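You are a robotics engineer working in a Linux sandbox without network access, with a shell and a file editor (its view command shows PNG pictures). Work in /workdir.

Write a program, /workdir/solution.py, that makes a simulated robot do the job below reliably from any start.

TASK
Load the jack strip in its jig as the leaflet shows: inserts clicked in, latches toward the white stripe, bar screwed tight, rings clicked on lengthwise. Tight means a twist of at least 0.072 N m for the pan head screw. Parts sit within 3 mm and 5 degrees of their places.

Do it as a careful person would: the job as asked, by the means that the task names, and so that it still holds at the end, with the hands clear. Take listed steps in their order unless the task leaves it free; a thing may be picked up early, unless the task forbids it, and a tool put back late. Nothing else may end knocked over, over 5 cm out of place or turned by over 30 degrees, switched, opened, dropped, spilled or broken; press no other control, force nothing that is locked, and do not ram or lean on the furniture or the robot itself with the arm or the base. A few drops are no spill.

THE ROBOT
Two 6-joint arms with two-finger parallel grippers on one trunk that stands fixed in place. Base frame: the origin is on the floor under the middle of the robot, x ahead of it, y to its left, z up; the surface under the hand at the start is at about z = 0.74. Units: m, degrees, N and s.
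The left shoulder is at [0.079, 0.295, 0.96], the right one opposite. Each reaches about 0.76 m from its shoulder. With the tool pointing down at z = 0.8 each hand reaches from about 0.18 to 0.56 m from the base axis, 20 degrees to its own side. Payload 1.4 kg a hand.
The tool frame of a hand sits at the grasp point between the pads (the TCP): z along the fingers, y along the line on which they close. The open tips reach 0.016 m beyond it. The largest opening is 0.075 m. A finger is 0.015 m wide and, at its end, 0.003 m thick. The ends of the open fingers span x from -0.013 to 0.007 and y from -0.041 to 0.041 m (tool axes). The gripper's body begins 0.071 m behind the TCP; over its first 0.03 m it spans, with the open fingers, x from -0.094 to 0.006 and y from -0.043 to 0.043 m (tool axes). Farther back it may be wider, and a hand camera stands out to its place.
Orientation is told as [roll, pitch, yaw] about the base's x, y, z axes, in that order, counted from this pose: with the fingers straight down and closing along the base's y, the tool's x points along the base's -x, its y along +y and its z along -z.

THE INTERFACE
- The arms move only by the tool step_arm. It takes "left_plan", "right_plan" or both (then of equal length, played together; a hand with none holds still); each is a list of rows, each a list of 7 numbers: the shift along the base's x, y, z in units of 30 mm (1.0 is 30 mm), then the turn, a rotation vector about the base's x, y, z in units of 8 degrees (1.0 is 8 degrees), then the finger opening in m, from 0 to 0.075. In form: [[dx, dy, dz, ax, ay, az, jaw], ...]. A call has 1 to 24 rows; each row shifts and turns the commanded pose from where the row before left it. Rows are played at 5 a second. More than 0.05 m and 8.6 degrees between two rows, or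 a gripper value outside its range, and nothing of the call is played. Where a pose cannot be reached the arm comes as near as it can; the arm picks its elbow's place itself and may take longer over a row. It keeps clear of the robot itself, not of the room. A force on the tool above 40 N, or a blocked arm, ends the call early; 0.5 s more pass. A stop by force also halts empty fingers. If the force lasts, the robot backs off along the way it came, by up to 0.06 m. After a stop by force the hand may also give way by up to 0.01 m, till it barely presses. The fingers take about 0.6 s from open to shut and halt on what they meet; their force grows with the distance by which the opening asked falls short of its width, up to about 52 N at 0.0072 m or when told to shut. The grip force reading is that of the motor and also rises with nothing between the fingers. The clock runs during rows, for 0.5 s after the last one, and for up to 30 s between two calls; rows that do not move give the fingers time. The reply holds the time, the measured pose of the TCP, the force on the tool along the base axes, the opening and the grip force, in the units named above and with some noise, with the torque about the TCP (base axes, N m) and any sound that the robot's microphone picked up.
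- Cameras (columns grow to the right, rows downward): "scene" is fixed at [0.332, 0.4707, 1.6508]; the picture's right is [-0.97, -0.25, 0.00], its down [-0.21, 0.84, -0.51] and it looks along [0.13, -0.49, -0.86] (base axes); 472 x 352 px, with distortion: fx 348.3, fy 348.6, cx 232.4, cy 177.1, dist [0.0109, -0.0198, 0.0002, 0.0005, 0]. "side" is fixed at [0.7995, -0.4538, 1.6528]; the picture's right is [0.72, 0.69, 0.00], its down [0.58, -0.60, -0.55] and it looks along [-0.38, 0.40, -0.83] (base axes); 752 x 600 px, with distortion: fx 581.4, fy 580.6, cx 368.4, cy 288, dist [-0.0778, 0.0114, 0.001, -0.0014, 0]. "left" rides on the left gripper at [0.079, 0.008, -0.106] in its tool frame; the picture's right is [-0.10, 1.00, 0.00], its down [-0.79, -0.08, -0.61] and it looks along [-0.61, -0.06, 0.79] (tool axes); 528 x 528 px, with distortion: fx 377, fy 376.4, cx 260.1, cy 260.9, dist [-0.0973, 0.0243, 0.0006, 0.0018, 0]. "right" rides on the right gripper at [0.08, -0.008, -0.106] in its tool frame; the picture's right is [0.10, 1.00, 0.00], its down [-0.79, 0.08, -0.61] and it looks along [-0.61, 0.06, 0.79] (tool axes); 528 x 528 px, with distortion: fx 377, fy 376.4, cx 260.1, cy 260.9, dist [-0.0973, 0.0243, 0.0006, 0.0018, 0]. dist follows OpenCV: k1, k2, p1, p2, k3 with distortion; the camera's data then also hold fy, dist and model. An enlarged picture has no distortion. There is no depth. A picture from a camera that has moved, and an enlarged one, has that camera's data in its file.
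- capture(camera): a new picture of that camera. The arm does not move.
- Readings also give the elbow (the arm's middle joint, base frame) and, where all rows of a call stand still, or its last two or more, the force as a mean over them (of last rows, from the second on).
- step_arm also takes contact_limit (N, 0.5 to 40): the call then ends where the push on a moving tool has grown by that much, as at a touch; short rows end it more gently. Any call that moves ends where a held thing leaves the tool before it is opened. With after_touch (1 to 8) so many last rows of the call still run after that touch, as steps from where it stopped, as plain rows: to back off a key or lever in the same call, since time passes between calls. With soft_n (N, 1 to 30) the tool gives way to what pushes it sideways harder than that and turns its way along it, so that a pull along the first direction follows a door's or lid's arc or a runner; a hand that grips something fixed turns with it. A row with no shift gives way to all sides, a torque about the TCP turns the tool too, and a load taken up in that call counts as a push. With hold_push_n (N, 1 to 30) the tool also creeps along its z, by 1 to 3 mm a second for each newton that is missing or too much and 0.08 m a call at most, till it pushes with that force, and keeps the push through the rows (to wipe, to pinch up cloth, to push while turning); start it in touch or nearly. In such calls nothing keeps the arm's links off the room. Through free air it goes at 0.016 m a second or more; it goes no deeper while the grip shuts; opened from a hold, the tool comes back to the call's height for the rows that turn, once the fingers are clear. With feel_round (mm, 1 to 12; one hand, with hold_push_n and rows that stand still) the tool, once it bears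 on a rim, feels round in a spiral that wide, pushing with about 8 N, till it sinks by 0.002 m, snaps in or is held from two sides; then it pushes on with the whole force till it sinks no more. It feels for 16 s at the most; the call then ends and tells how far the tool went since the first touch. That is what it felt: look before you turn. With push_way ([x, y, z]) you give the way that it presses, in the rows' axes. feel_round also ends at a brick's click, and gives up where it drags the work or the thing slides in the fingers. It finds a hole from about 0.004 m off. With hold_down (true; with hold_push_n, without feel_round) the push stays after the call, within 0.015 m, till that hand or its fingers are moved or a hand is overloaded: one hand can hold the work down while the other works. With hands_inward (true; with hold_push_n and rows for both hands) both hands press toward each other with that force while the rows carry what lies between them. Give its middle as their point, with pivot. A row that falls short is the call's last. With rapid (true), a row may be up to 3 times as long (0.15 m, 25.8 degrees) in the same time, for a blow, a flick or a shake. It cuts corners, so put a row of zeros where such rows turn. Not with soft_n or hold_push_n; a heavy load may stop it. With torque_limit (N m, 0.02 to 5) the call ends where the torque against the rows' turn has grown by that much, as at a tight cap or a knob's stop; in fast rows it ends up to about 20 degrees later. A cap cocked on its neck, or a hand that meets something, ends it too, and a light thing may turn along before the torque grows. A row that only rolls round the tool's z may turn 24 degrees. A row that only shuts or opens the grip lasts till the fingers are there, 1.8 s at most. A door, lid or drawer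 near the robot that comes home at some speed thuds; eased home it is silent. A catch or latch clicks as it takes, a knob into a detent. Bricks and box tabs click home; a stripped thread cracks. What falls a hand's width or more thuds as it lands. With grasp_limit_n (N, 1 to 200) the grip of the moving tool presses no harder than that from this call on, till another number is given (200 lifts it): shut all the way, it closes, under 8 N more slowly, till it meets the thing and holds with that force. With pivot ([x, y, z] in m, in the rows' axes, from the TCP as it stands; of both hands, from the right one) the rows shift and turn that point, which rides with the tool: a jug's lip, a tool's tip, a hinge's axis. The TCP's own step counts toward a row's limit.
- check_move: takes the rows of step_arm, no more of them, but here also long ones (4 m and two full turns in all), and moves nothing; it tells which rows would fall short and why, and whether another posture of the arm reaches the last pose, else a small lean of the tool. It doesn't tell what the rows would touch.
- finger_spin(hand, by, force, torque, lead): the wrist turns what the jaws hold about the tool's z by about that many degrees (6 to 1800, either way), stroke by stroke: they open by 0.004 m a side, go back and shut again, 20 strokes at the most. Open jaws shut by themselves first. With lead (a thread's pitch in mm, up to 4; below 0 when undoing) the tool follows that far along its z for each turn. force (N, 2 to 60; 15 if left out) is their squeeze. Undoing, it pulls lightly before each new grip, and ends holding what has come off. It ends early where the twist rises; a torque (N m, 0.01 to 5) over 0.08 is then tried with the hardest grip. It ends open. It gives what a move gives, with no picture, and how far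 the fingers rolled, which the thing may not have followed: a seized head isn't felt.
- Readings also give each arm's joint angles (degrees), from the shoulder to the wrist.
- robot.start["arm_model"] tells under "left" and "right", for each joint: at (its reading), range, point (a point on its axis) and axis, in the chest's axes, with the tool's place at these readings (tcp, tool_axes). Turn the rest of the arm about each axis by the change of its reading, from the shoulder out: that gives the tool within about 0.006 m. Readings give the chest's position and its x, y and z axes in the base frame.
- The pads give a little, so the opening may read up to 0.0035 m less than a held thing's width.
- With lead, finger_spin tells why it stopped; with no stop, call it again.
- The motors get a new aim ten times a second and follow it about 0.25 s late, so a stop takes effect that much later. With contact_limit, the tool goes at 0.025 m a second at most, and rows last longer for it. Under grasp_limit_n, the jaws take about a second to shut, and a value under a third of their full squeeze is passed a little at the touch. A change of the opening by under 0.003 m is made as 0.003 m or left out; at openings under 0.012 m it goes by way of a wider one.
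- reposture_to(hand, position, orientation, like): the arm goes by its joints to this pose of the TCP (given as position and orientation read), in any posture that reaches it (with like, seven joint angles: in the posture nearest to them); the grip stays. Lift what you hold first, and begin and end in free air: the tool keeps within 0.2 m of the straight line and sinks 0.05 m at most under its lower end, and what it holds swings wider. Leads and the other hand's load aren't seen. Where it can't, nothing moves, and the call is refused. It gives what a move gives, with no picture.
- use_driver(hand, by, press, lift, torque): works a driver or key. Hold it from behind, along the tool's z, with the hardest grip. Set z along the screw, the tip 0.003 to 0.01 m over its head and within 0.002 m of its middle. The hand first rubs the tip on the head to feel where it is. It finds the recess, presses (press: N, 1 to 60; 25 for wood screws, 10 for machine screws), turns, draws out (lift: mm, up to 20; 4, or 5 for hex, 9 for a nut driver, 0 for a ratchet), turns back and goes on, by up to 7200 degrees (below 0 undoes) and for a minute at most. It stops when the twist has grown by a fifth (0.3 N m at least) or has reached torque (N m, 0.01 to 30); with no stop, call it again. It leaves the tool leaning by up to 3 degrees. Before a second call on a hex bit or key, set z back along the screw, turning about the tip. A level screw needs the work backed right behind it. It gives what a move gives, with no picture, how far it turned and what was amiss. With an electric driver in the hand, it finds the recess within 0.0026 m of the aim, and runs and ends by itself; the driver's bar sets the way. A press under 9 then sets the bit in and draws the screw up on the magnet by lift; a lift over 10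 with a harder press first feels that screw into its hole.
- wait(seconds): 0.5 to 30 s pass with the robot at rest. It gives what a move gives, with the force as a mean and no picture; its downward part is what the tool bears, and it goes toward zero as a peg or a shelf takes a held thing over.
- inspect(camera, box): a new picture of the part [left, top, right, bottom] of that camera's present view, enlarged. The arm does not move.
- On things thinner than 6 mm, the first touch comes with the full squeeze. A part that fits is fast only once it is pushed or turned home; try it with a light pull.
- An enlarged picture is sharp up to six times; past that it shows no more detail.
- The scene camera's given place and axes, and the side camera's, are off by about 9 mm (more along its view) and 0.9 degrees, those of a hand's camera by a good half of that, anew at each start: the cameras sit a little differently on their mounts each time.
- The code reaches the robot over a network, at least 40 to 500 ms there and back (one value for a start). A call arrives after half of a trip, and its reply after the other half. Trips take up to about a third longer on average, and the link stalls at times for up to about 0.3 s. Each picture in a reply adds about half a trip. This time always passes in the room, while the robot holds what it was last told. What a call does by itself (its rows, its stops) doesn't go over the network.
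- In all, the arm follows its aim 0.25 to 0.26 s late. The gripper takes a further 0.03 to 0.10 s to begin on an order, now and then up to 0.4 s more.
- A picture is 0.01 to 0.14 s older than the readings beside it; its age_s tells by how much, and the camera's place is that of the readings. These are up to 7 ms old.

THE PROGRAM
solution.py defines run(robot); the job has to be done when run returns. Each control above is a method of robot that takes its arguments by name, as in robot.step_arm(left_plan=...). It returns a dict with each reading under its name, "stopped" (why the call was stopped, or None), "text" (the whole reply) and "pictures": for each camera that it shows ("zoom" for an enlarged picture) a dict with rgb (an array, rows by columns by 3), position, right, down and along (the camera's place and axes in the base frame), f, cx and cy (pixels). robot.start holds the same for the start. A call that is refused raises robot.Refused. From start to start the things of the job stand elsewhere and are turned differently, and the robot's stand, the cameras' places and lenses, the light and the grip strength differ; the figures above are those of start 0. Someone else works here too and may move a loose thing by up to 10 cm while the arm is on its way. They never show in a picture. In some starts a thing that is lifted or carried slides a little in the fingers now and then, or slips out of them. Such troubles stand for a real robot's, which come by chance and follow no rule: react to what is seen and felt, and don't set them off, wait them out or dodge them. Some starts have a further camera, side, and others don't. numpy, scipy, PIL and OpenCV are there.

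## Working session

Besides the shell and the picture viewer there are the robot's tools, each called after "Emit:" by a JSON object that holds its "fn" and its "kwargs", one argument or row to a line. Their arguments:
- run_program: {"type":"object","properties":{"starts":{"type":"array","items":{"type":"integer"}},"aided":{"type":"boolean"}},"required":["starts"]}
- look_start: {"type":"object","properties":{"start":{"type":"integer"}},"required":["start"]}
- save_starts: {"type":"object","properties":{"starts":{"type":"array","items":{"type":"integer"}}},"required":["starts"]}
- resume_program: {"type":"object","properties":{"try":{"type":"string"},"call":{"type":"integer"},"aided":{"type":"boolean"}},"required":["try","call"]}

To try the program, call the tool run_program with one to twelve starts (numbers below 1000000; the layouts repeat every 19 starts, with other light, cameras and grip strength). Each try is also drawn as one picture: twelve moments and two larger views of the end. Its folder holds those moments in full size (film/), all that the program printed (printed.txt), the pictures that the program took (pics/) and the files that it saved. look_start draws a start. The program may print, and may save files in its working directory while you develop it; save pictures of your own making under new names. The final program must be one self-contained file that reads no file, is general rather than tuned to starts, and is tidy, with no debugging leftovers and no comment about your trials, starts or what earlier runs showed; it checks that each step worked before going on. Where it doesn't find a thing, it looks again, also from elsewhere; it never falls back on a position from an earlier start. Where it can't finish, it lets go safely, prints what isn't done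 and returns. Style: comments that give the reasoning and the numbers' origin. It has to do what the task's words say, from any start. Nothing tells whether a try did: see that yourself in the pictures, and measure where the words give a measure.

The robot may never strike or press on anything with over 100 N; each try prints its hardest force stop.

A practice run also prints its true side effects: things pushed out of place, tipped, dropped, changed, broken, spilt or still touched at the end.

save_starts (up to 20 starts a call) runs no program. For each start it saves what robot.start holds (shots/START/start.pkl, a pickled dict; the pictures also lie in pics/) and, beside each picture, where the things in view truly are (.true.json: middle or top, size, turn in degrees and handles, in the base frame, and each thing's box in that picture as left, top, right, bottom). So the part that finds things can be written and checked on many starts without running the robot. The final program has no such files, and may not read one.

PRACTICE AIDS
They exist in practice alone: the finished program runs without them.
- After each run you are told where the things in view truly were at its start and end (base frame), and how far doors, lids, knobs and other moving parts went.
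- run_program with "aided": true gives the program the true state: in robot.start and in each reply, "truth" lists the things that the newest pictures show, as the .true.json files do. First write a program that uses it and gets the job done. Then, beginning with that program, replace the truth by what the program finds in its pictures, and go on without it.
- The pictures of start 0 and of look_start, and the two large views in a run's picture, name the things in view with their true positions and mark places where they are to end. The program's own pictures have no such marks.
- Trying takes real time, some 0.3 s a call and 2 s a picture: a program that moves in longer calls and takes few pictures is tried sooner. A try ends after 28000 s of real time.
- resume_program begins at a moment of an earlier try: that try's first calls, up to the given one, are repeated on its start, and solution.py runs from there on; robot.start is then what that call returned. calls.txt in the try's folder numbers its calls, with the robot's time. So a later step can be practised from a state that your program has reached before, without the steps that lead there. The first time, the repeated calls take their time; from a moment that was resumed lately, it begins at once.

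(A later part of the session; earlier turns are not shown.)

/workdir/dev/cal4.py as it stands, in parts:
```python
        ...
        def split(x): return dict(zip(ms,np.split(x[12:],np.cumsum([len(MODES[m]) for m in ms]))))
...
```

Emit:
{"fn": "run_program", "kwargs": {
  "starts": [107,108,109,110,111,112,113,114,115,116,117,118]
}}

```text
start 107: the program ran to its end; ended at 3092 s after 1435 calls; force stops 0; side effects: none; picture: runs/042_start107/film.png
truly, at the start (base frame, m): cable support bar middle [0.544, 0.203, 0.746], turned 1.0 degrees; blue data jack middle [0.484, 0.265, 0.755], turned -71.0 degrees; yellow phone jack middle [0.401, -0.169, 0.755], turned -45.0 degrees; white coax coupler middle [0.538, 0.377, 0.757], turned -73.0 degrees; blue data jack middle [0.521, -0.244, 0.755], turned 24.0 degrees; green fiber coupler middle [0.428, -0.336, 0.756], turned -68.0 degrees; red alarm jack middle [0.426, 0.272, 0.755], turned 70.0 degrees; blue data jack middle [0.427, 0.335, 0.755], turned -153.0 degrees; white coax coupler middle [0.436, -0.265, 0.757], turned -98.0 degrees; yellow phone jack middle [0.557, -0.31, 0.755], turned -21.0 degrees; green fiber coupler middle [0.423, -0.222, 0.756], turned -93.0 degrees; pan head screw middle [0.6, 0.36, 0.757], turned -90.0 degrees; orange cable ring middle [0.6, -0.245, 0.762], turned 0.0 degrees; pan head screw middle [0.6, 0.31, 0.757], turned -90.0 degrees; orange cable ring middle [0.6, -0.295, 0.762], turned 0.0 degrees; cross screwdriver middle [0.436, -0.444, 0.755], turned 2.0 degrees
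truly, at the end (base frame, m): cable support bar middle [0.505, 0.0, 0.809], turned -90.0 degrees; blue data jack middle [0.505, 0.03, 0.776], turned -90.0 degrees; yellow phone jack middle [0.505, 0.069, 0.776], turned -90.0 degrees; white coax coupler middle [0.505, 0.049, 0.778], turned -90.0 degrees; blue data jack middle [0.505, -0.029, 0.776], turned -89.0 degrees; green fiber coupler middle [0.505, -0.087, 0.777], turned -89.0 degrees; red alarm jack middle [0.505, -0.01, 0.776], turned -90.0 degrees; blue data jack middle [0.505, 0.088, 0.776], turned -90.0 degrees; white coax coupler middle [0.505, -0.048, 0.778], turned -90.0 degrees; yellow phone jack middle [0.505, -0.068, 0.776], turned -89.0 degrees; green fiber coupler middle [0.505, 0.01, 0.777], turned -90.0 degrees; pan head screw middle [0.505, 0.112, 0.804], turned -158.0 degrees; orange cable ring middle [0.505, 0.05, 0.825], turned 90.0 degrees; pan head screw middle [0.505, -0.112, 0.804], turned 128.0 degrees; orange cable ring middle [0.505, -0.05, 0.825], turned 90.0 degrees; cross screwdriver middle [0.436, -0.444, 0.755], turned 2.0 degrees
All done.

start 108: the program ran to its end; ended at 2571 s after 1389 calls; force stops 0; side effects: none; picture: runs/042_start108/film.png
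truly, at the start (base frame, m): cable support bar middle [0.521, 0.198, 0.746], turned 12.0 degrees; blue data jack middle [0.401, 0.289, 0.755], turned -94.0 degrees; yellow phone jack middle [0.423, -0.264, 0.755], turned -75.0 degrees; white coax coupler middle [0.498, 0.366, 0.757], turned -94.0 degrees; blue data jack middle [0.341, -0.188, 0.755], turned 26.0 degrees; green fiber coupler middle [0.494, -0.325, 0.756], turned -97.0 degrees; red alarm jack middle [0.519, 0.297, 0.755], turned 73.0 degrees; blue data jack middle [0.359, 0.326, 0.755], turned -99.0 degrees; white coax coupler middle [0.524, -0.229, 0.757], turned -85.0 degrees; yellow phone jack middle [0.522, -0.27, 0.755], turned 17.0 degrees; green fiber coupler middle [0.431, -0.193, 0.756], turned -99.0 degrees; pan head screw middle [0.6, 0.36, 0.757], turned -90.0 degrees; orange cable ring middle [0.6, -0.245, 0.762], turned 0.0 degrees; orange cable ring middle [0.6, -0.295, 0.762], turned 0.0 degrees; cross screwdriver middle [0.599, -0.415, 0.755], turned -12.0 degrees
truly, at the end (base frame, m): cable support bar middle [0.505, 0.0, 0.81], turned -90.0 degrees; blue data jack middle [0.505, 0.03, 0.776], turned -90.0 degrees; yellow phone jack middle [0.505, 0.068, 0.776], turned -90.0 degrees; white coax coupler middle [0.505, 0.049, 0.778], turned -90.0 degrees; blue data jack middle [0.505, -0.029, 0.776], turned -90.0 degrees; green fiber coupler middle [0.505, -0.087, 0.777], turned -90.0 degrees; red alarm jack middle [0.505, -0.009, 0.776], turned -89.0 degrees; blue data jack middle [0.505, 0.088, 0.776], turned -91.0 degrees; white coax coupler middle [0.505, -0.048, 0.778], turned -90.0 degrees; yellow phone jack middle [0.505, -0.068, 0.776], turned -90.0 degrees; green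 fiber coupler middle [0.505, 0.01, 0.777], turned -90.0 degrees; pan head screw middle [0.505, 0.112, 0.804], turned -114.0 degrees; orange cable ring middle [0.505, 0.05, 0.825], turned 90.0 degrees; pan head screw middle [0.505, -0.112, 0.804], turned -140.0 degrees; orange cable ring middle [0.505, -0.05, 0.825], turned 90.0 degrees; cross screwdriver middle [0.599, -0.415, 0.755], turned -12.0 degrees
the yellow insert in port 2: it missed its hole
All done.

start 109: the program ran to its end; ended at 2409 s after 1294 calls; force stops 0; side effects: none; picture: runs/042_start109/film.png
truly, at the start (base frame, m): cable support bar middle [0.531, 0.206, 0.746], turned -9.0 degrees; blue data jack middle [0.388, 0.286, 0.755], turned -92.0 degrees; yellow phone jack middle [0.369, -0.104, 0.755], turned -84.0 degrees; white coax coupler middle [0.542, 0.35, 0.757], turned -69.0 degrees; blue data jack middle [0.363, -0.168, 0.755], turned 2.0 degrees; green fiber coupler middle [0.478, -0.384, 0.756], turned -104.0 degrees; red alarm jack middle [0.546, 0.264, 0.755], turned 76.0 degrees; blue data jack middle [0.441, 0.33, 0.755], turned -107.0 degrees; white coax coupler middle [0.428, -0.261, 0.757], turned -71.0 degrees; yellow phone jack middle [0.551, -0.337, 0.755], turned -13.0 degrees; green fiber coupler middle [0.524, -0.25, 0.756], turned -108.0 degrees; pan head screw middle [0.6, 0.36, 0.757], turned -90.0 degrees; orange cable ring middle [0.6, -0.245, 0.762], turned 0.0 degrees; orange cable ring middle [0.6, -0.295, 0.762], turned 0.0 degrees; jack strip middle [0.505, 0.0, 0.784], turned -90.0 degrees
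truly, at the end (base frame, m): cable support bar middle [0.505, 0.0, 0.809], turned -90.0 degrees; blue data jack middle [0.505, 0.029, 0.776], turned -90.0 degrees; yellow phone jack middle [0.505, 0.068, 0.776], turned -90.0 degrees; white coax coupler middle [0.505, 0.049, 0.778], turned -90.0 degrees; blue data jack middle [0.505, -0.029, 0.776], turned -90.0 degrees; green fiber coupler middle [0.505, -0.088, 0.777], turned -90.0 degrees; red alarm jack middle [0.505, -0.01, 0.775], turned -90.0 degrees; blue data jack middle [0.505, 0.088, 0.776], turned -90.0 degrees; white coax coupler middle [0.505, -0.049, 0.778], turned -90.0 degrees; yellow phone jack middle [0.505, -0.068, 0.776], turned -90.0 degrees; green fiber coupler middle [0.505, 0.01, 0.777], turned -90.0 degrees; pan head screw middle [0.505, 0.112, 0.804], turned -142.0 degrees; orange cable ring middle [0.505, 0.05, 0.825], turned 90.0 degrees; pan head screw middle [0.505, -0.112, 0.804], turned -142.0 degrees; orange cable ring middle [0.505, -0.05, 0.825], turned 90.0 degrees; cross screwdriver middle [0.601, -0.443, 0.755], turned 9.0 degrees
the red insert in port 6: it is no longer where it was seen
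All done.

start 110: the program ran to its end; ended at 2558 s after 1453 calls; force stops 0; side effects: none; picture: runs/042_start110/film.png
truly, at the start (base frame, m): cable support bar middle [0.571, 0.192, 0.746], turned -18.0 degrees; blue data jack middle [0.363, 0.266, 0.755], turned -94.0 degrees; yellow phone jack middle [0.465, -0.193, 0.755], turned -67.0 degrees; white coax coupler middle [0.519, 0.377, 0.757], turned -88.0 degrees; blue data jack middle [0.387, -0.155, 0.755], turned 33.0 degrees; green fiber coupler middle [0.356, -0.276, 0.756], turned -100.0 degrees; red alarm jack middle [0.467, 0.27, 0.755], turned 54.0 degrees; blue data jack middle [0.502, 0.336, 0.755], turned -123.0 degrees; white coax coupler middle [0.549, -0.198, 0.757], turned -90.0 degrees; yellow phone jack middle [0.434, -0.367, 0.755], turned -28.0 degrees; green fiber coupler middle [0.539, -0.299, 0.756], turned -124.0 degrees; pan head screw middle [0.6, 0.36, 0.757], turned -90.0 degrees; orange cable ring middle [0.6, -0.245, 0.762], turned 0.0 degrees; orange cable ring middle [0.6, -0.295, 0.762], turned 0.0 degrees; cross screwdriver middle [0.667, -0.422, 0.755], turned -22.0 degrees
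truly, at the end (base frame, m): cable support bar middle [0.505, 0.0, 0.809], turned -90.0 degrees; blue data jack middle [0.505, 0.029, 0.776], turned -90.0 degrees; yellow phone jack middle [0.505, 0.068, 0.776], turned -90.0 degrees; white coax coupler middle [0.505, 0.049, 0.778], turned -90.0 degrees; blue data jack middle [0.505, -0.029, 0.776], turned -90.0 degrees; green fiber coupler middle [0.505, 0.01, 0.777], turned -90.0 degrees; red alarm jack middle [0.505, -0.01, 0.776], turned -89.0 degrees; blue data jack middle [0.505, 0.088, 0.776], turned -91.0 degrees; white coax coupler middle [0.505, -0.049, 0.778], turned -90.0 degrees; yellow phone jack middle [0.505, -0.068, 0.776], turned -89.0 degrees; green fiber coupler middle [0.505, -0.088, 0.777], turned -90.0 degrees; pan head screw middle [0.505, 0.112, 0.804], turned -143.0 degrees; orange cable ring middle [0.505, 0.05, 0.825], turned 90.0 degrees; pan head screw middle [0.505, -0.112, 0.804], turned -98.0 degrees; orange cable ring middle [0.505, -0.05, 0.825], turned 90.0 degrees
All done.

start 111: the program ran to its end; ended at 2685 s after 1407 calls; force stops 0; side effects: none; picture: runs/042_start111/film.png
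truly, at the start (base frame, m): cable support bar middle [0.562, 0.195, 0.746], turned 1.0 degrees; blue data jack middle [0.384, 0.261, 0.755], turned -79.0 degrees; yellow phone jack middle [0.349, -0.141, 0.755], turned -65.0 degrees; white coax coupler middle [0.434, 0.284, 0.757], turned -123.0 degrees; blue data jack middle [0.555, -0.173, 0.755], turned 23.0 degrees; green fiber coupler middle [0.411, -0.238, 0.756], turned -114.0 degrees; red alarm jack middle [0.485, 0.284, 0.755], turned 98.0 degrees; blue data jack middle [0.535, 0.284, 0.755], turned -109.0 degrees; white coax coupler middle [0.611, -0.154, 0.757], turned -61.0 degrees; yellow phone jack middle [0.455, -0.225, 0.755], turned 34.0 degrees; green fiber coupler middle [0.433, -0.317, 0.756], turned -76.0 degrees; pan head screw middle [0.6, 0.36, 0.757], turned -90.0 degrees; orange cable ring middle [0.6, -0.245, 0.762], turned 0.0 degrees; orange cable ring middle [0.6, -0.295, 0.762], turned 0.0 degrees; cross screwdriver middle [0.518, -0.417, 0.755], turned -4.0 degrees
truly, at the end (base frame, m): cable support bar middle [0.505, -0.001, 0.809], turned -90.0 degrees; blue data jack middle [0.505, 0.029, 0.776], turned -91.0 degrees; yellow phone jack middle [0.505, 0.068, 0.776], turned -90.0 degrees; white coax coupler middle [0.505, 0.048, 0.778], turned -90.0 degrees; blue data jack middle [0.505, -0.03, 0.775], turned -90.0 degrees; green fiber coupler middle [0.505, 0.009, 0.777], turned -91.0 degrees; red alarm jack middle [0.505, -0.01, 0.776], turned -89.0 degrees; blue data jack middle [0.505, 0.087, 0.776], turned -90.0 degrees; white coax coupler middle [0.505, -0.049, 0.778], turned -90.0 degrees; yellow phone jack middle [0.505, -0.069, 0.776], turned -91.0 degrees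; green fiber coupler middle [0.505, -0.088, 0.777], turned -90.0 degrees; pan head screw middle [0.505, 0.112, 0.804], turned -158.0 degrees; orange cable ring middle [0.505, 0.049, 0.825], turned 90.0 degrees; pan head screw middle [0.505, -0.112, 0.804], turned 138.0 degrees; orange cable ring middle [0.505, -0.051, 0.825], turned 90.0 degrees; cross screwdriver middle [0.518, -0.417, 0.755], turned -4.0 degrees
All done.

start 112: the program ran to its end; ended at 2957 s after 1351 calls; force stops 0; side effects: none; picture: runs/042_start112/film.png
truly, at the start (base frame, m): cable support bar middle [0.591, 0.211, 0.746], turned 0.0 degrees; blue data jack middle [0.372, 0.293, 0.755], turned -97.0 degrees; yellow phone jack middle [0.355, -0.106, 0.755], turned -99.0 degrees; white coax coupler middle [0.436, 0.244, 0.757], turned -80.0 degrees; blue data jack middle [0.454, -0.179, 0.755], turned -22.0 degrees; green fiber coupler middle [0.355, -0.321, 0.756], turned -129.0 degrees; red alarm jack middle [0.436, 0.288, 0.755], turned 72.0 degrees; blue data jack middle [0.5, 0.361, 0.755], turned -98.0 degrees; white coax coupler middle [0.415, -0.267, 0.757], turned -69.0 degrees; yellow phone jack middle [0.462, -0.302, 0.755], turned 3.0 degrees; green fiber coupler middle [0.55, -0.284, 0.756], turned -95.0 degrees; pan head screw middle [0.6, 0.36, 0.757], turned -90.0 degrees; orange cable ring middle [0.6, -0.245, 0.762], turned 0.0 degrees; pan head screw middle [0.6, 0.31, 0.757], turned -90.0 degrees; orange cable ring middle [0.6, -0.295, 0.762], turned 0.0 degrees; jack strip middle [0.505, 0.0, 0.784], turned -90.0 degrees
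truly, at the end (base frame, m): cable support bar middle [0.505, -0.001, 0.809], turned -90.0 degrees; blue data jack middle [0.505, 0.029, 0.776], turned -91.0 degrees; yellow phone jack middle [0.505, 0.068, 0.776], turned -91.0 degrees; white coax coupler middle [0.505, 0.048, 0.778], turned -90.0 degrees; blue data jack middle [0.505, -0.03, 0.775], turned -89.0 degrees; green fiber coupler middle [0.505, -0.088, 0.777], turned -90.0 degrees; red alarm jack middle [0.505, -0.01, 0.776], turned -90.0 degrees; blue data jack middle [0.505, 0.087, 0.777], turned -90.0 degrees; white coax coupler middle [0.505, -0.049, 0.778], turned -90.0 degrees; yellow phone jack middle [0.505, -0.069, 0.776], turned -90.0 degrees; green fiber coupler middle [0.505, 0.009, 0.777], turned -90.0 degrees; pan head screw middle [0.505, 0.111, 0.804], turned -130.0 degrees; orange cable ring middle [0.505, 0.049, 0.825], turned 91.0 degrees; pan head screw middle [0.505, -0.113, 0.804], turned -174.0 degrees; orange cable ring middle [0.505, -0.051, 0.825], turned 90.0 degrees; cross screwdriver middle [0.511, -0.423, 0.755], turned -16.0 degrees
the yellow insert in port 9: it is no longer where it was seen
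All done.

start 113: the program ran to its end; ended at 2615 s after 1513 calls; force stops 0; side effects: none; picture: runs/042_start113/film.png
truly, at the start (base frame, m): cable support bar middle [0.489, 0.23, 0.746], turned -6.0 degrees; blue data jack middle [0.429, 0.294, 0.755], turned -100.0 degrees; yellow phone jack middle [0.534, -0.227, 0.755], turned -104.0 degrees; white coax coupler middle [0.541, 0.352, 0.757], turned -83.0 degrees; blue data jack middle [0.354, -0.261, 0.755], turned 11.0 degrees; green fiber coupler middle [0.398, -0.317, 0.756], turned -112.0 degrees; red alarm jack middle [0.482, 0.279, 0.755], turned 94.0 degrees; blue data jack middle [0.548, 0.28, 0.755], turned -111.0 degrees; white coax coupler middle [0.583, -0.131, 0.757], turned -105.0 degrees; yellow phone jack middle [0.49, -0.316, 0.755], turned -12.0 degrees; green fiber coupler middle [0.549, -0.302, 0.756], turned -91.0 degrees; pan head screw middle [0.6, 0.36, 0.757], turned -90.0 degrees; orange cable ring middle [0.6, -0.245, 0.762], turned 0.0 degrees; pan head screw middle [0.6, 0.31, 0.757], turned -90.0 degrees; orange cable ring middle [0.6, -0.295, 0.762], turned 0.0 degrees; cross screwdriver middle [0.603, -0.429, 0.755], turned -3.0 degrees
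truly, at the end (base frame, m): cable support bar middle [0.505, 0.0, 0.809], turned -90.0 degrees; blue data jack middle [0.505, 0.088, 0.776], turned -91.0 degrees; yellow phone jack middle [0.505, 0.069, 0.776], turned -91.0 degrees; white coax coupler middle [0.505, 0.049, 0.778], turned -90.0 degrees; blue data jack middle [0.505, -0.029, 0.776], turned -90.0 degrees; green fiber coupler middle [0.505, -0.087, 0.777], turned -90.0 degrees; red alarm jack middle [0.505, -0.009, 0.776], turned -89.0 degrees; blue data jack middle [0.505, 0.03, 0.776], turned -90.0 degrees; white coax coupler middle [0.505, -0.048, 0.778], turned -90.0 degrees; yellow phone jack middle [0.505, -0.068, 0.776], turned -90.0 degrees; green fiber coupler middle [0.505, 0.01, 0.777], turned -90.0 degrees; pan head screw middle [0.505, 0.112, 0.804], turned 95.0 degrees; orange cable ring middle [0.505, 0.05, 0.825], turned 90.0 degrees; pan head screw middle [0.505, -0.112, 0.804], turned -111.0 degrees; orange cable ring middle [0.505, -0.05, 0.825], turned 90.0 degrees; cross screwdriver middle [0.603, -0.429, 0.755], turned -3.0 degrees
the green insert in port 5: it missed its hole
All done.

start 114: the program ran to its end; ended at 2897 s after 1438 calls; force stops 0; side effects: none; picture: runs/042_start114/film.png
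truly, at the start (base frame, m): cable support bar middle [0.46, 0.203, 0.746], turned 1.0 degrees; blue data jack middle [0.405, 0.258, 0.755], turned -94.0 degrees; yellow phone jack middle [0.41, -0.199, 0.755], turned -84.0 degrees; white coax coupler middle [0.541, 0.344, 0.757], turned -69.0 degrees; blue data jack middle [0.368, -0.307, 0.755], turned 1.0 degrees; green fiber coupler middle [0.481, -0.373, 0.756], turned -111.0 degrees; red alarm jack middle [0.443, 0.279, 0.755], turned 86.0 degrees; blue data jack middle [0.375, 0.334, 0.755], turned -137.0 degrees; white coax coupler middle [0.664, -0.112, 0.757], turned -57.0 degrees; yellow phone jack middle [0.436, -0.318, 0.755], turned 7.0 degrees; green fiber coupler middle [0.556, -0.287, 0.756], turned -84.0 degrees; pan head screw middle [0.6, 0.36, 0.757], turned -90.0 degrees; orange cable ring middle [0.6, -0.245, 0.762], turned 0.0 degrees; pan head screw middle [0.6, 0.31, 0.757], turned -90.0 degrees; orange cable ring middle [0.6, -0.295, 0.762], turned 0.0 degrees; cross screwdriver middle [0.652, -0.429, 0.755], turned -35.0 degrees
truly, at the end (base frame, m): cable support bar middle [0.505, 0.0, 0.809], turned -90.0 degrees; blue data jack middle [0.505, 0.03, 0.776], turned -89.0 degrees; yellow phone jack middle [0.505, 0.069, 0.776], turned -90.0 degrees; white coax coupler middle [0.505, 0.049, 0.778], turned -90.0 degrees; blue data jack middle [0.505, -0.029, 0.776], turned -90.0 degrees; green fiber coupler middle [0.505, -0.087, 0.777], turned -90.0 degrees; red alarm jack middle [0.505, -0.009, 0.776], turned -90.0 degrees; blue data jack middle [0.505, 0.088, 0.776], turned -90.0 degrees; white coax coupler middle [0.505, -0.048, 0.778], turned -90.0 degrees; yellow phone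 jack middle [0.505, -0.068, 0.776], turned -90.0 degrees; green fiber coupler middle [0.505, 0.01, 0.777], turned -90.0 degrees; pan head screw middle [0.505, 0.112, 0.804], turned -132.0 degrees; orange cable ring middle [0.505, 0.05, 0.825], turned 90.0 degrees; pan head screw middle [0.505, -0.112, 0.804], turned -159.0 degrees; orange cable ring middle [0.505, -0.05, 0.825], turned 90.0 degrees
All done.

start 115: the program ran to its end; ended at 4527 s after 2343 calls; force stops 0; side effects: none; picture: runs/042_start115/film.png
truly, at the start (base frame, m): cable support bar middle [0.518, 0.201, 0.746], turned 3.0 degrees; blue data jack middle [0.475, 0.277, 0.755], turned -111.0 degrees; yellow phone jack middle [0.374, -0.161, 0.755], turned -98.0 degrees; white coax coupler middle [0.403, 0.245, 0.757], turned -115.0 degrees; blue data jack middle [0.411, -0.19, 0.755], turned 4.0 degrees; green fiber coupler middle [0.415, -0.238, 0.756], turned -100.0 degrees; red alarm jack middle [0.516, 0.27, 0.755], turned 59.0 degrees; blue data jack middle [0.517, 0.343, 0.755], turned -114.0 degrees; white coax coupler middle [0.419, -0.14, 0.757], turned -69.0 degrees; yellow phone jack middle [0.511, -0.232, 0.755], turned 4.0 degrees; green fiber coupler middle [0.627, -0.174, 0.756], turned -97.0 degrees; pan head screw middle [0.6, 0.36, 0.757], turned -90.0 degrees; orange cable ring middle [0.6, -0.245, 0.762], turned 0.0 degrees; pan head screw middle [0.6, 0.31, 0.757], turned -90.0 degrees; orange cable ring middle [0.6, -0.295, 0.762], turned 0.0 degrees; cross screwdriver middle [0.527, -0.436, 0.755], turned 23.0 degrees
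truly, at the end (base frame, m): cable support bar middle [0.505, 0.0, 0.809], turned -90.0 degrees; blue data jack middle [0.505, 0.029, 0.776], turned -90.0 degrees; yellow phone jack middle [0.505, 0.068, 0.776], turned -90.0 degrees; white coax coupler middle [0.505, 0.048, 0.778], turned -90.0 degrees; blue data jack middle [0.505, -0.03, 0.776], turned -90.0 degrees; green fiber coupler middle [0.505, -0.088, 0.777], turned -90.0 degrees; red alarm jack middle [0.505, -0.01, 0.776], turned -90.0 degrees; blue data jack middle [0.505, 0.087, 0.776], turned -90.0 degrees; white coax coupler middle [0.505, -0.049, 0.778], turned -90.0 degrees; yellow phone jack middle [0.505, -0.069, 0.776], turned -90.0 degrees; green fiber coupler middle [0.505, 0.009, 0.777], turned -90.0 degrees; pan head screw middle [0.505, 0.112, 0.804], turned -175.0 degrees; orange cable ring middle [0.505, 0.05, 0.825], turned 89.0 degrees; pan head screw middle [0.505, -0.112, 0.804], turned 114.0 degrees; orange cable ring middle [0.505, -0.05, 0.825], turned 91.0 degrees; cross screwdriver middle [0.527, -0.436, 0.755], turned 23.0 degrees
the blue insert in port 1: it missed its hole
the blue insert in port 4: it is no longer where it was seen
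the left screw: it missed its hole
the right screw: it toppled
the right screw: the grip missed it
the right screw: no hand can get a grip on it
the right screw: the right arm was stopped on its way
All done.

start 116: the program ran to its end; ended at 2555 s after 1488 calls; force stops 1, the hardest at 40 N; side effects: none; picture: runs/042_start116/film.png
truly, at the start (base frame, m): cable support bar middle [0.519, 0.194, 0.746], turned 16.0 degrees; blue data jack middle [0.452, 0.286, 0.755], turned -56.0 degrees; yellow phone jack middle [0.437, -0.252, 0.755], turned -42.0 degrees; white coax coupler middle [0.536, 0.346, 0.757], turned -77.0 degrees; blue data jack middle [0.495, -0.26, 0.755], turned 11.0 degrees; green fiber coupler middle [0.341, -0.252, 0.756], turned -112.0 degrees; red alarm jack middle [0.507, 0.267, 0.755], turned 71.0 degrees; blue data jack middle [0.489, 0.345, 0.755], turned -136.0 degrees; white coax coupler middle [0.609, -0.145, 0.757], turned -90.0 degrees; yellow phone jack middle [0.466, -0.348, 0.755], turned -8.0 degrees; green fiber coupler middle [0.548, -0.199, 0.756], turned -106.0 degrees; pan head screw middle [0.6, 0.36, 0.757], turned -90.0 degrees; orange cable ring middle [0.6, -0.245, 0.762], turned 0.0 degrees; pan head screw middle [0.6, 0.31, 0.757], turned -90.0 degrees; orange cable ring middle [0.6, -0.295, 0.762], turned 0.0 degrees; cross screwdriver middle [0.584, -0.434, 0.755], turned -20.0 degrees
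truly, at the end (base frame, m): cable support bar middle [0.505, 0.0, 0.809], turned -90.0 degrees; blue data jack middle [0.505, 0.029, 0.776], turned -89.0 degrees; yellow phone jack middle [0.505, 0.068, 0.776], turned -90.0 degrees; white coax coupler middle [0.505, 0.049, 0.778], turned -90.0 degrees; blue data jack middle [0.505, -0.029, 0.776], turned -90.0 degrees; green fiber coupler middle [0.505, -0.088, 0.777], turned -90.0 degrees; red alarm jack middle [0.505, -0.01, 0.777], turned -90.0 degrees; blue data jack middle [0.505, 0.088, 0.776], turned -90.0 degrees; white coax coupler middle [0.505, -0.049, 0.778], turned -90.0 degrees; yellow phone jack middle [0.505, -0.068, 0.776], turned -91.0 degrees; green fiber coupler middle [0.505, 0.01, 0.777], turned -89.0 degrees; pan head screw middle [0.505, 0.112, 0.804], turned -42.0 degrees; orange cable ring middle [0.505, 0.05, 0.825], turned 90.0 degrees; pan head screw middle [0.505, -0.112, 0.804], turned -133.0 degrees; orange cable ring middle [0.504, -0.05, 0.825], turned 90.0 degrees; cross screwdriver middle [0.584, -0.434, 0.755], turned -20.0 degrees
All done.

start 117: the program ran to its end; ended at 2556 s after 1476 calls; force stops 0; side effects: none; picture: runs/042_start117/film.png
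truly, at the start (base frame, m): cable support bar middle [0.507, 0.218, 0.746], turned 3.0 degrees; blue data jack middle [0.438, 0.285, 0.755], turned -79.0 degrees; yellow phone jack middle [0.558, -0.176, 0.755], turned -104.0 degrees; white coax coupler middle [0.526, 0.316, 0.757], turned -123.0 degrees; blue data jack middle [0.379, -0.221, 0.755], turned 11.0 degrees; green fiber coupler middle [0.466, -0.348, 0.756], turned -121.0 degrees; red alarm jack middle [0.522, 0.264, 0.755], turned 85.0 degrees; blue data jack middle [0.342, 0.293, 0.755], turned -118.0 degrees; white coax coupler middle [0.645, -0.209, 0.757], turned -77.0 degrees; yellow phone jack middle [0.422, -0.323, 0.755], turned -31.0 degrees; green fiber coupler middle [0.399, -0.275, 0.756], turned -74.0 degrees; pan head screw middle [0.6, 0.36, 0.757], turned -90.0 degrees; orange cable ring middle [0.6, -0.245, 0.762], turned 0.0 degrees; pan head screw middle [0.6, 0.31, 0.757], turned -90.0 degrees; orange cable ring middle [0.6, -0.295, 0.762], turned 0.0 degrees; cross screwdriver middle [0.471, -0.41, 0.755], turned 6.0 degrees
truly, at the end (base frame, m): cable support bar middle [0.505, 0.0, 0.809], turned -90.0 degrees; blue data jack middle [0.505, 0.03, 0.776], turned -90.0 degrees; yellow phone jack middle [0.505, 0.069, 0.776], turned -90.0 degrees; white coax coupler middle [0.505, 0.049, 0.778], turned -90.0 degrees; blue data jack middle [0.505, -0.029, 0.776], turned -90.0 degrees; green fiber coupler middle [0.505, -0.087, 0.777], turned -90.0 degrees; red alarm jack middle [0.505, -0.009, 0.776], turned -89.0 degrees; blue data jack middle [0.505, 0.088, 0.777], turned -92.0 degrees; white coax coupler middle [0.505, -0.048, 0.778], turned -90.0 degrees; yellow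 phone jack middle [0.505, -0.068, 0.777], turned -90.0 degrees; green fiber coupler middle [0.505, 0.01, 0.777], turned -90.0 degrees; pan head screw middle [0.505, 0.112, 0.804], turned 111.0 degrees; orange cable ring middle [0.506, 0.05, 0.825], turned 90.0 degrees; pan head screw middle [0.505, -0.112, 0.804], turned -115.0 degrees; orange cable ring middle [0.505, -0.05, 0.825], turned 90.0 degrees; cross screwdriver middle [0.471, -0.41, 0.755], turned 6.0 degrees
the left ring: it missed its hole
All done.

start 118: the program ran to its end; ended at 3351 s after 1850 calls; force stops 3, the hardest at 47 N; side effects: none; picture: runs/042_start118/film.png
truly, at the start (base frame, m): cable support bar middle [0.532, 0.198, 0.746], turned -19.0 degrees; blue data jack middle [0.355, 0.176, 0.755], turned -103.0 degrees; yellow phone jack middle [0.403, -0.26, 0.755], turned -73.0 degrees; white coax coupler middle [0.544, 0.359, 0.757], turned -76.0 degrees; blue data jack middle [0.491, -0.306, 0.755], turned 6.0 degrees; green fiber coupler middle [0.409, -0.313, 0.756], turned -119.0 degrees; red alarm jack middle [0.48, 0.284, 0.755], turned 72.0 degrees; blue data jack middle [0.427, 0.321, 0.755], turned -111.0 degrees; white coax coupler middle [0.628, -0.153, 0.757], turned -80.0 degrees; yellow phone jack middle [0.543, -0.342, 0.755], turned -12.0 degrees; green fiber coupler middle [0.552, -0.301, 0.756], turned -61.0 degrees; pan head screw middle [0.6, 0.36, 0.757], turned -90.0 degrees; orange cable ring middle [0.6, -0.245, 0.762], turned 0.0 degrees; pan head screw middle [0.6, 0.31, 0.757], turned -90.0 degrees; orange cable ring middle [0.6, -0.295, 0.762], turned 0.0 degrees; jack strip middle [0.505, 0.0, 0.784], turned -90.0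 degrees
truly, at the end (base frame, m): cable support bar middle [0.506, 0.0, 0.809], turned -90.0 degrees; blue data jack middle [0.505, 0.03, 0.776], turned -90.0 degrees; yellow phone jack middle [0.506, 0.069, 0.776], turned -90.0 degrees; white coax coupler middle [0.505, 0.049, 0.778], turned -90.0 degrees; blue data jack middle [0.505, -0.029, 0.776], turned -90.0 degrees; green fiber coupler middle [0.505, 0.01, 0.777], turned -90.0 degrees; red alarm jack middle [0.506, -0.009, 0.776], turned -91.0 degrees; blue data jack middle [0.505, 0.088, 0.776], turned -90.0 degrees; white coax coupler middle [0.505, -0.048, 0.778], turned -90.0 degrees; yellow phone jack middle [0.505, -0.068, 0.776], turned -90.0 degrees; green fiber coupler middle [0.505, -0.087, 0.777], turned -90.0 degrees; pan head screw middle [0.505, 0.113, 0.804], turned -41.0 degrees; orange cable ring middle [0.506, 0.05, 0.825], turned 90.0 degrees; pan head screw middle [0.505, -0.111, 0.804], turned -174.0 degrees; orange cable ring middle [0.506, -0.05, 0.825], turned 90.0 degrees; cross screwdriver middle [0.557, -0.428, 0.755], turned -12.0 degrees
the red insert in port 6: it landed on something
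the red insert in port 6: it missed its hole
the red insert in port 6: it did not click
the green insert in port 5: it is no longer where it was seen
All done.
```

View /workdir/runs/042_start115/film.png

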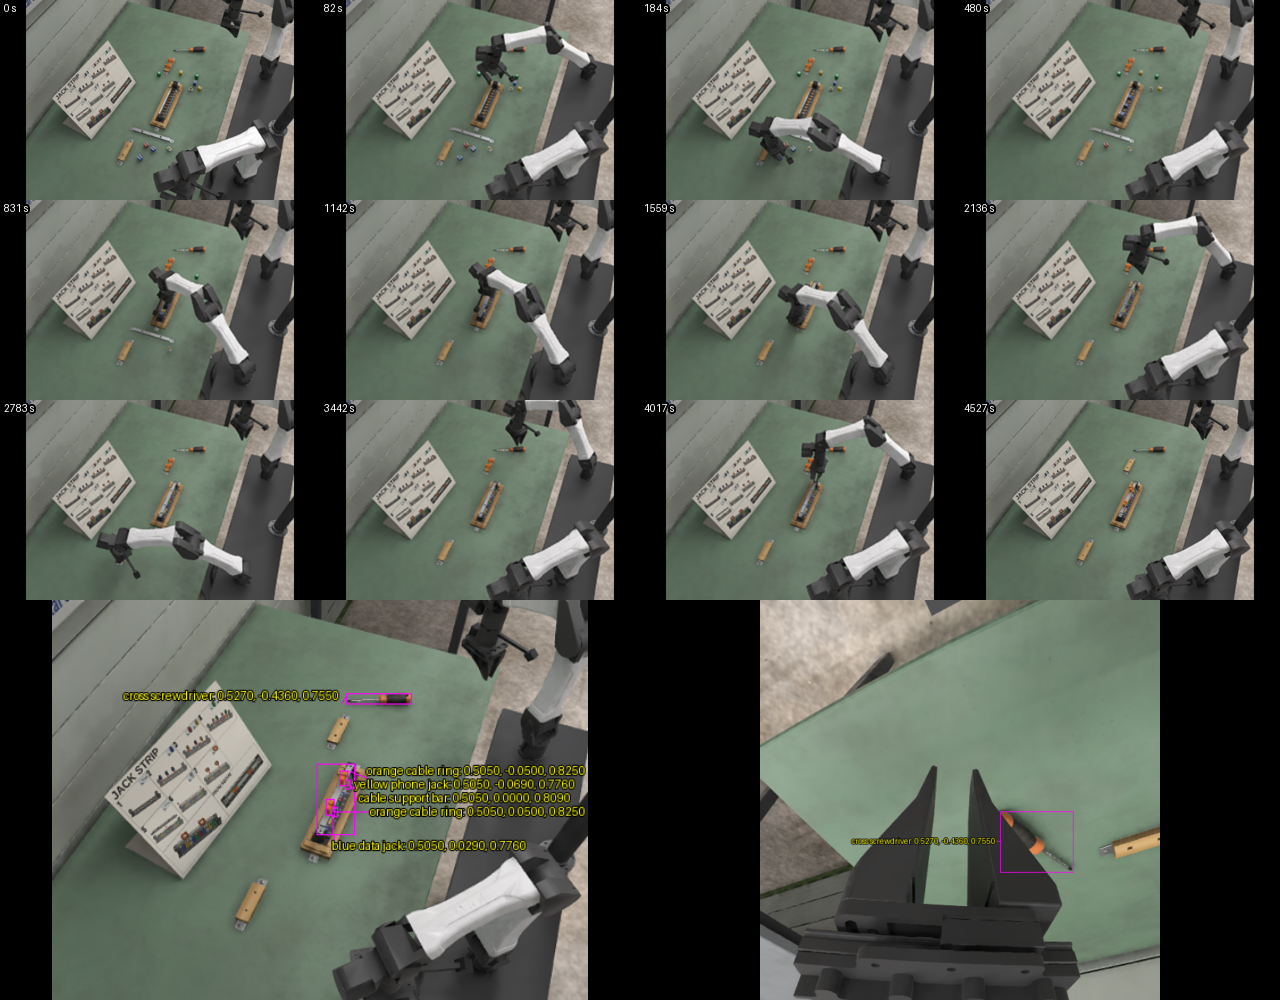

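View /workdir/runs/042_start118/film.png

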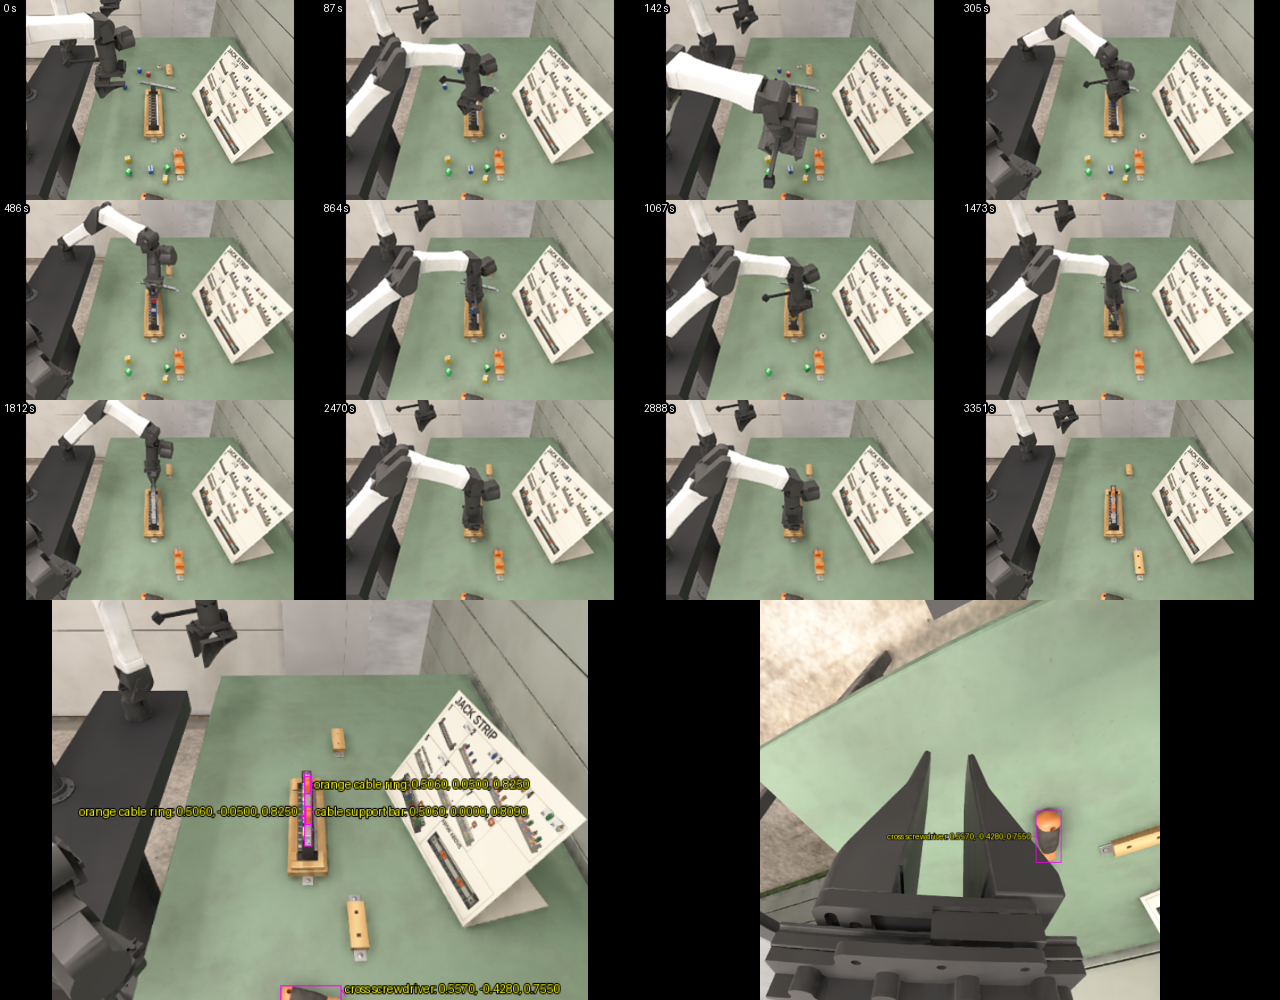

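```bash
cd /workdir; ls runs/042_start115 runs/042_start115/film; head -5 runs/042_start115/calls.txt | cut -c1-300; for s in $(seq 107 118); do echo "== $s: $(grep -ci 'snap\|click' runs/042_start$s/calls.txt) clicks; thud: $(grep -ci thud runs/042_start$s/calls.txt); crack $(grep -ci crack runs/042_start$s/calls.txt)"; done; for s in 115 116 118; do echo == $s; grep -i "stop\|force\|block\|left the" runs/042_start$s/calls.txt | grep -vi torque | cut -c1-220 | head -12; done
```

```text
runs/042_start115:
calls.txt
film
film.png
pics
printed.txt
solution.py

runs/042_start115/film:
00_0s.png
01_82s.png
02_184s.png
03_480s.png
04_831s.png
05_1142s.png
06_1559s.png
07_2136s.png
08_2783s.png
09_3442s.png
10_4017s.png
11_4527s.png
1 3.4 s step_arm
2 6.7 s step_arm
3 10.1 s step_arm
4 10.2 s inspect
5 15.9 s step_arm
== 107: 0 clicks; thud: 0; crack 0
== 108: 0 clicks; thud: 0; crack 0
== 109: 0 clicks; thud: 0; crack 0
== 110: 0 clicks; thud: 0; crack 0
== 111: 0 clicks; thud: 0; crack 0
== 112: 0 clicks; thud: 0; crack 0
== 113: 0 clicks; thud: 0; crack 0
== 114: 0 clicks; thud: 0; crack 0
== 115: 0 clicks; thud: 0; crack 0
== 116: 0 clicks; thud: 0; crack 0
== 117: 0 clicks; thud: 0; crack 0
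== 118: 0 clicks; thud: 0; crack 0
== 115
== 116
== 118
```

```bash
cd /workdir && python3 - <<'EOF'
# After a release the calls end in reposture_to. Heard click -> travel next; no click -> press_home (2 moves, inspect);
# still no click -> confirm (inspect at once).
for s in range(107,119):
    L=[l.split() for l in open(f'runs/042_start{s}/calls.txt')]
    k=[l[3][0] for l in L]
    out=[]
    for i,c in enumerate(k):
        if c=='r':
            n=0
            while i+1+n<len(k) and k[i+1+n]=='s': n+=1
            out.append(f"{L[i][0]}:{n}")
    print(s,' '.join(out))
EOF
ls runs/042_start115/pics | head -5; ls runs/042_start115/pics | wc -l; ls runs/042_start115/pics | tail -4; cat dev/w.py | head -60
```

```text
107 97:2 135:2 168:4 207:4 250:2 267:1 302:4 343:2 381:2 420:4 478:4 511:4 570:0 642:1 644:0 687:0 730:0 775:0 822:0 857:0 893:0 912:0 923:0 936:0 984:4 989:0 1030:2 1036:0 1073:0 1113:0 1151:0 1165:0 1217:0 1267:0 1292:0 1308:0 1322:0 1386:4 1424:4
108 125:2 151:4 178:4 219:4 275:2 333:2 367:2 394:2 420:4 455:4 492:4 529:0 567:2 570:0 617:0 664:0 703:0 747:0 783:0 802:0 841:0 854:0 869:0 933:4 938:0 975:0 1021:0 1059:0 1104:0 1145:0 1190:0 1209:0 1225:0 1239:0 1248:0 1263:0 1272:0 1287:0 1335:4 1379:3
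109 133:2 166:4 201:4 211:2 254:1 287:4 329:2 370:2 410:4 445:4 476:4 517:0 552:2 555:0 599:0 643:0 682:0 716:0 755:0 792:0 808:0 824:0 897:4 902:0 942:0 986:0 1021:0 1065:0 1106:0 1146:0 1166:0 1181:0 1194:0 1242:4 1284:3
110 95:2 129:2 167:4 199:3 248:4 267:4 312:4 349:2 381:2 411:4 441:4 477:4 527:0 585:1 587:0 620:0 662:0 700:0 738:0 778:0 791:0 815:0 855:0 879:0 895:0 906:0 972:4 977:0 1020:0 1059:0 1097:0 1113:0 1143:0 1168:0 1184:0 1227:0 1243:0 1295:0 1309:0 1325:0 1341:0 1408:4 1442:4
111 111:2 152:4 189:4 233:2 270:4 305:2 342:2 370:4 388:2 435:4 454:2 484:4 527:0 567:1 569:0 610:0 650:0 686:0 722:0 761:0 773:0 802:0 831:2 837:0 870:0 884:0 900:0 909:0 925:0 1002:4 1007:0 1048:0 1086:0 1121:0 1156:0 1203:0 1255:0 1277:0 1293:0 1305:0 1356:4 1396:4
112 118:2 159:4 202:4 237:1 277:4 287:1 333:2 370:2 409:4 443:4 503:4 540:0 578:2 581:0 618:0 663:0 706:0 744:0 786:0 825:0 842:0 855:0 870:0 939:4 944:0 980:0 1025:0 1066:0 1113:0 1129:0 1174:0 1221:0 1236:0 1250:0 1266:0 1306:3 1341:3
113 130:2 172:4 204:4 250:4 268:4 324:4 354:2 392:2 431:2 471:4 501:4 534:4 571:0 615:1 617:0 661:0 692:0 739:0 787:0 827:0 851:0 903:0 919:0 935:0 944:0 960:0 1015:4 1020:0 1054:0 1095:0 1133:0 1174:0 1214:0 1259:0 1306:0 1347:0 1388:0 1404:0 1416:0 1462:4 1502:4
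114 99:2 133:2 163:4 198:4 235:4 272:2 309:2 349:2 389:4 413:4 431:2 483:4 537:0 608:1 610:0 658:0 697:0 742:0 783:0 810:0 857:0 897:0 912:0 928:0 1013:4 1018:0 1060:0 1100:0 1139:0 1181:0 1215:0 1264:0 1307:0 1323:0 1339:0 1388:4 1427:4
115 99:2 139:2 176:2 184:1 219:4 254:4 305:2 321:1 363:4 404:2 420:4 474:4 504:4 560:4 605:4 649:0 720:1 745:3 749:0 788:0 826:0 857:0 894:0 934:0 970:0 1006:0 1038:0 1078:0 1119:0 1155:0 1166:0 1180:0 1193:0 1282:4 1287:0 1309:1 1378:1 1433:1 1499:6 1506:1 1823:2 1826:0 1863:0 1908:0 1946:0 1990:0 2024:0 2058:0 2074:0 2126:0 2169:0 2185:0 2201:0 2210:0 2226:0 2280:4 2333:3
116 98:2 141:2 186:4 224:4 268:3 285:4 329:4 367:2 403:2 432:4 464:4 485:2 518:4 564:0 606:3 610:0 653:0 691:0 728:0 769:0 807:0 851:0 878:2 884:0 921:0 932:2 938:0 954:0 970:0 1041:4 1046:0 1088:0 1129:0 1165:0 1214:0 1254:0 1299:0 1333:0 1349:0 1365:0 1374:0 1390:0 1434:4 1478:3
117 126:2 169:4 207:4 256:4 314:2 354:2 396:2 426:4 445:2 490:4 508:2 539:4 594:0 661:2 664:0 704:0 741:0 782:0 826:0 861:0 886:0 923:0 938:0 953:0 1027:4 1032:0 1077:0 1119:0 1157:0 1188:0 1204:0 1245:0 1295:0 1309:0 1324:0 1379:4 1423:4 1465:4
118 113:2 150:4 195:4 232:1 273:2 333:2 350:0 356:1 415:1 448:2 463:4 503:4 548:2 556:2 604:2 620:1 637:2 669:4 715:4 734:2 766:4 809:0 879:1 881:0 918:0 961:0 1005:0 1044:0 1083:0 1122:0 1165:0 1204:0 1227:0 1243:0 1258:0 1267:0 1283:0 1340:4 1345:0 1384:0 1422:0 1461:0 1507:0 1523:0 1574:0 1590:0 1642:0 1694:0 1710:0 1726:0 1742:0 1805:4 1840:3
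000_left.json
000_left.png
000_right.json
000_right.png
000_scene.json
1352
998_zoom.json
998_zoom.png
999_zoom.json
999_zoom.png
import os;os.environ["OMP_NUM_THREADS"]="1";os.environ["OPENBLAS_NUM_THREADS"]="1"
import sys,glob
for f in sorted(glob.glob('/workdir/src/*.py')): exec(compile(open(f).read(),f,'exec'))
def start(s): return pickle.load(open(f'/workdir/shots/{s}/start.pkl','rb'))
def grid(ims,cols=2,out='/workdir/pics/m.png'):
    ims=list(ims)
    while len(ims)%cols: ims.append(np.zeros_like(ims[0]))
    cv2.imwrite(out,np.vstack([np.hstack(ims[i:i+cols]) for i in range(0,len(ims),cols)]))
def overlay(pic,things,k=1,others=(),spacing=3,text='',gamma=.8):
    im=cv2.resize((255*(pic.rgb[:,:,::-1]/255)**gamma).astype(np.uint8),None,fx=k,fy=k,interpolation=cv2.INTER_CUBIC if k>1 else cv2.INTER_AREA)
    for i,(s,T) in enumerate(things):
        o=Outline(pic,s,T,[t for j,t in enumerate(things) if j!=i]+list(others),spacing=spacing/k)
        for p,b in zip(o.pixels,o.border):
            q=np.round((p+.5)*k-.5).astype(int); im[q[1],q[0]]=(255,0,255) if b else (255,255,0)
    im=np.ascontiguousarray(im[::-1,::-1]);cv2.putText(im,text,(3,14),0,.5,(0,255,255),1);return im
class Run:
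    def __init__(s,name):
        s.dir=glob.glob(f'/workdir/runs/{name}')[0];s.D=pickle.load(open(s.dir+'/dev.pkl','rb'));s.fits=s.D['fits']
        s.files=sorted(glob.glob(s.dir+'/pics/*_zoom.png'),key=lambda f:int(os.path.basename(f).split('_')[0]))
        s.zooms=[i+1 for i,c in enumerate(s.D['calls']) if c[0]=='inspect']
    def rgb(s,call): return cv2.imread(s.files[s.zooms.index(call)])[:,:,::-1].copy()
    def pic(s,n,blind=True):
        p=s.D['pics'][n];q=Picture(dict(p['data'],rgb=s.rgb(p['call'])),p['camera'],[(make_hand(p['opening']),p['tool'])] if blind else []);q.number=n;q.tool=p['tool'];q.opening=p['opening'];return q
    def draw(s,f,k=.7): return overlay(s.pic(f['pic'],f['kind']!='fingers'),[(SHAPES[f['kind']],f['frame'])],k,[(SHAPES[a],b) for a,b in f['others']],text='%s p%d %s %.2f'%(f['tag'],f['pic'],f['kind'],f['score']))
```

```bash
cd /workdir && python3 - <<'EOF'
import glob,os,cv2,numpy as np
d='runs/042_start115'
L=[l.split() for l in open(d+'/calls.txt')]
z=[int(l[0]) for l in L if l[3]=='inspect']
f=sorted(glob.glob(d+'/pics/*_zoom.png'),key=lambda f:int(os.path.basename(f).split('_')[0]))
print(len(z),len(f))
sel=[c for c in z if 1283<=c<=1830]
print(len(sel),sel)
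pick=[c for c in sel if c<1312][:8]+[c for c in sel if 1312<=c<1760][::max(1,len([c for c in sel if 1312<=c<1760])//12)][:12]+[c for c in sel if c>=1760][:10]
ims=[]
for c in pick:
    im=cv2.resize(cv2.imread(f[z.index(c)]),(230,230),interpolation=cv2.INTER_AREA)[::-1,::-1].copy()
    cv2.putText(im,'%d %ss'%(c,L[c-1][1]),(3,14),0,.5,(0,255,255),1);ims.append(im)
while len(ims)%6: ims.append(np.zeros_like(ims[0]))
cv2.imwrite('pics/m.png',np.vstack([np.hstack(ims[i:i+6]) for i in range(0,len(ims),6)]))
EOF
```

```text
672 672
231 [1288, 1289, 1292, 1293, 1294, 1297, 1298, 1299, 1302, 1303, 1304, 1311, 1314, 1316, 1318, 1319, 1321, 1324, 1327, 1331, 1333, 1335, 1337, 1339, 1342, 1347, 1348, 1349, 1352, 1353, 1354, 1357, 1358, 1359, 1361, 1362, 1372, 1380, 1382, 1384, 1385, 1387, 1390, 1392, 1395, 1399, 1401, 1403, 1406, 1408, 1411, 1416, 1417, 1418, 1421, 1422, 1423, 1426, 1427, 1428, 1435, 1437, 1439, 1441, 1442, 1444, 1446, 1449, 1453, 1455, 1457, 1459, 1461, 1464, 1469, 1470, 1471, 1474, 1475, 1476, 1479, 1480, 1481, 1483, 1484, 1488, 1491, 1508, 1511, 1513, 1515, 1516, 1518, 1521, 1524, 1528, 1529, 1531, 1532, 1533, 1535, 1536, 1538, 1540, 1541, 1544, 1545, 1547, 1549, 1551, 1553, 1555, 1557, 1559, 1562, 1564, 1566, 1568, 1570, 1572, 1575, 1577, 1579, 1581, 1584, 1586, 1588, 1590, 1594, 1596, 1598, 1600, 1602, 1605, 1608, 1610, 1613, 1616, 1618, 1620, 1621, 1623, 1625, 1628, 1632, 1634, 1635, 1637, 1638, 1640, 1642, 1643, 1646, 1647, 1650, 1653, 1655, 1657, 1659, 1661, 1663, 1665, 1667, 1669, 1671, 1673, 1675, 1678, 1680, 1682, 1684, 1686, 1688, 1691, 1693, 1695, 1697, 1701, 1704, 1707, 1710, 1712, 1714, 1716, 1719, 1721, 1723, 1725, 1727, 1730, 1733, 1735, 1737, 1740, 1742, 1745, 1747, 1749, 1750, 1752, 1755, 1757, 1760, 1764, 1766, 1767, 1769, 1770, 1773, 1775, 1776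, 1779, 1780, 1783, 1785, 1790, 1800, 1803, 1804, 1806, 1807, 1809, 1810, 1812, 1813, 1815, 1816, 1818, 1827, 1828, 1829]
```

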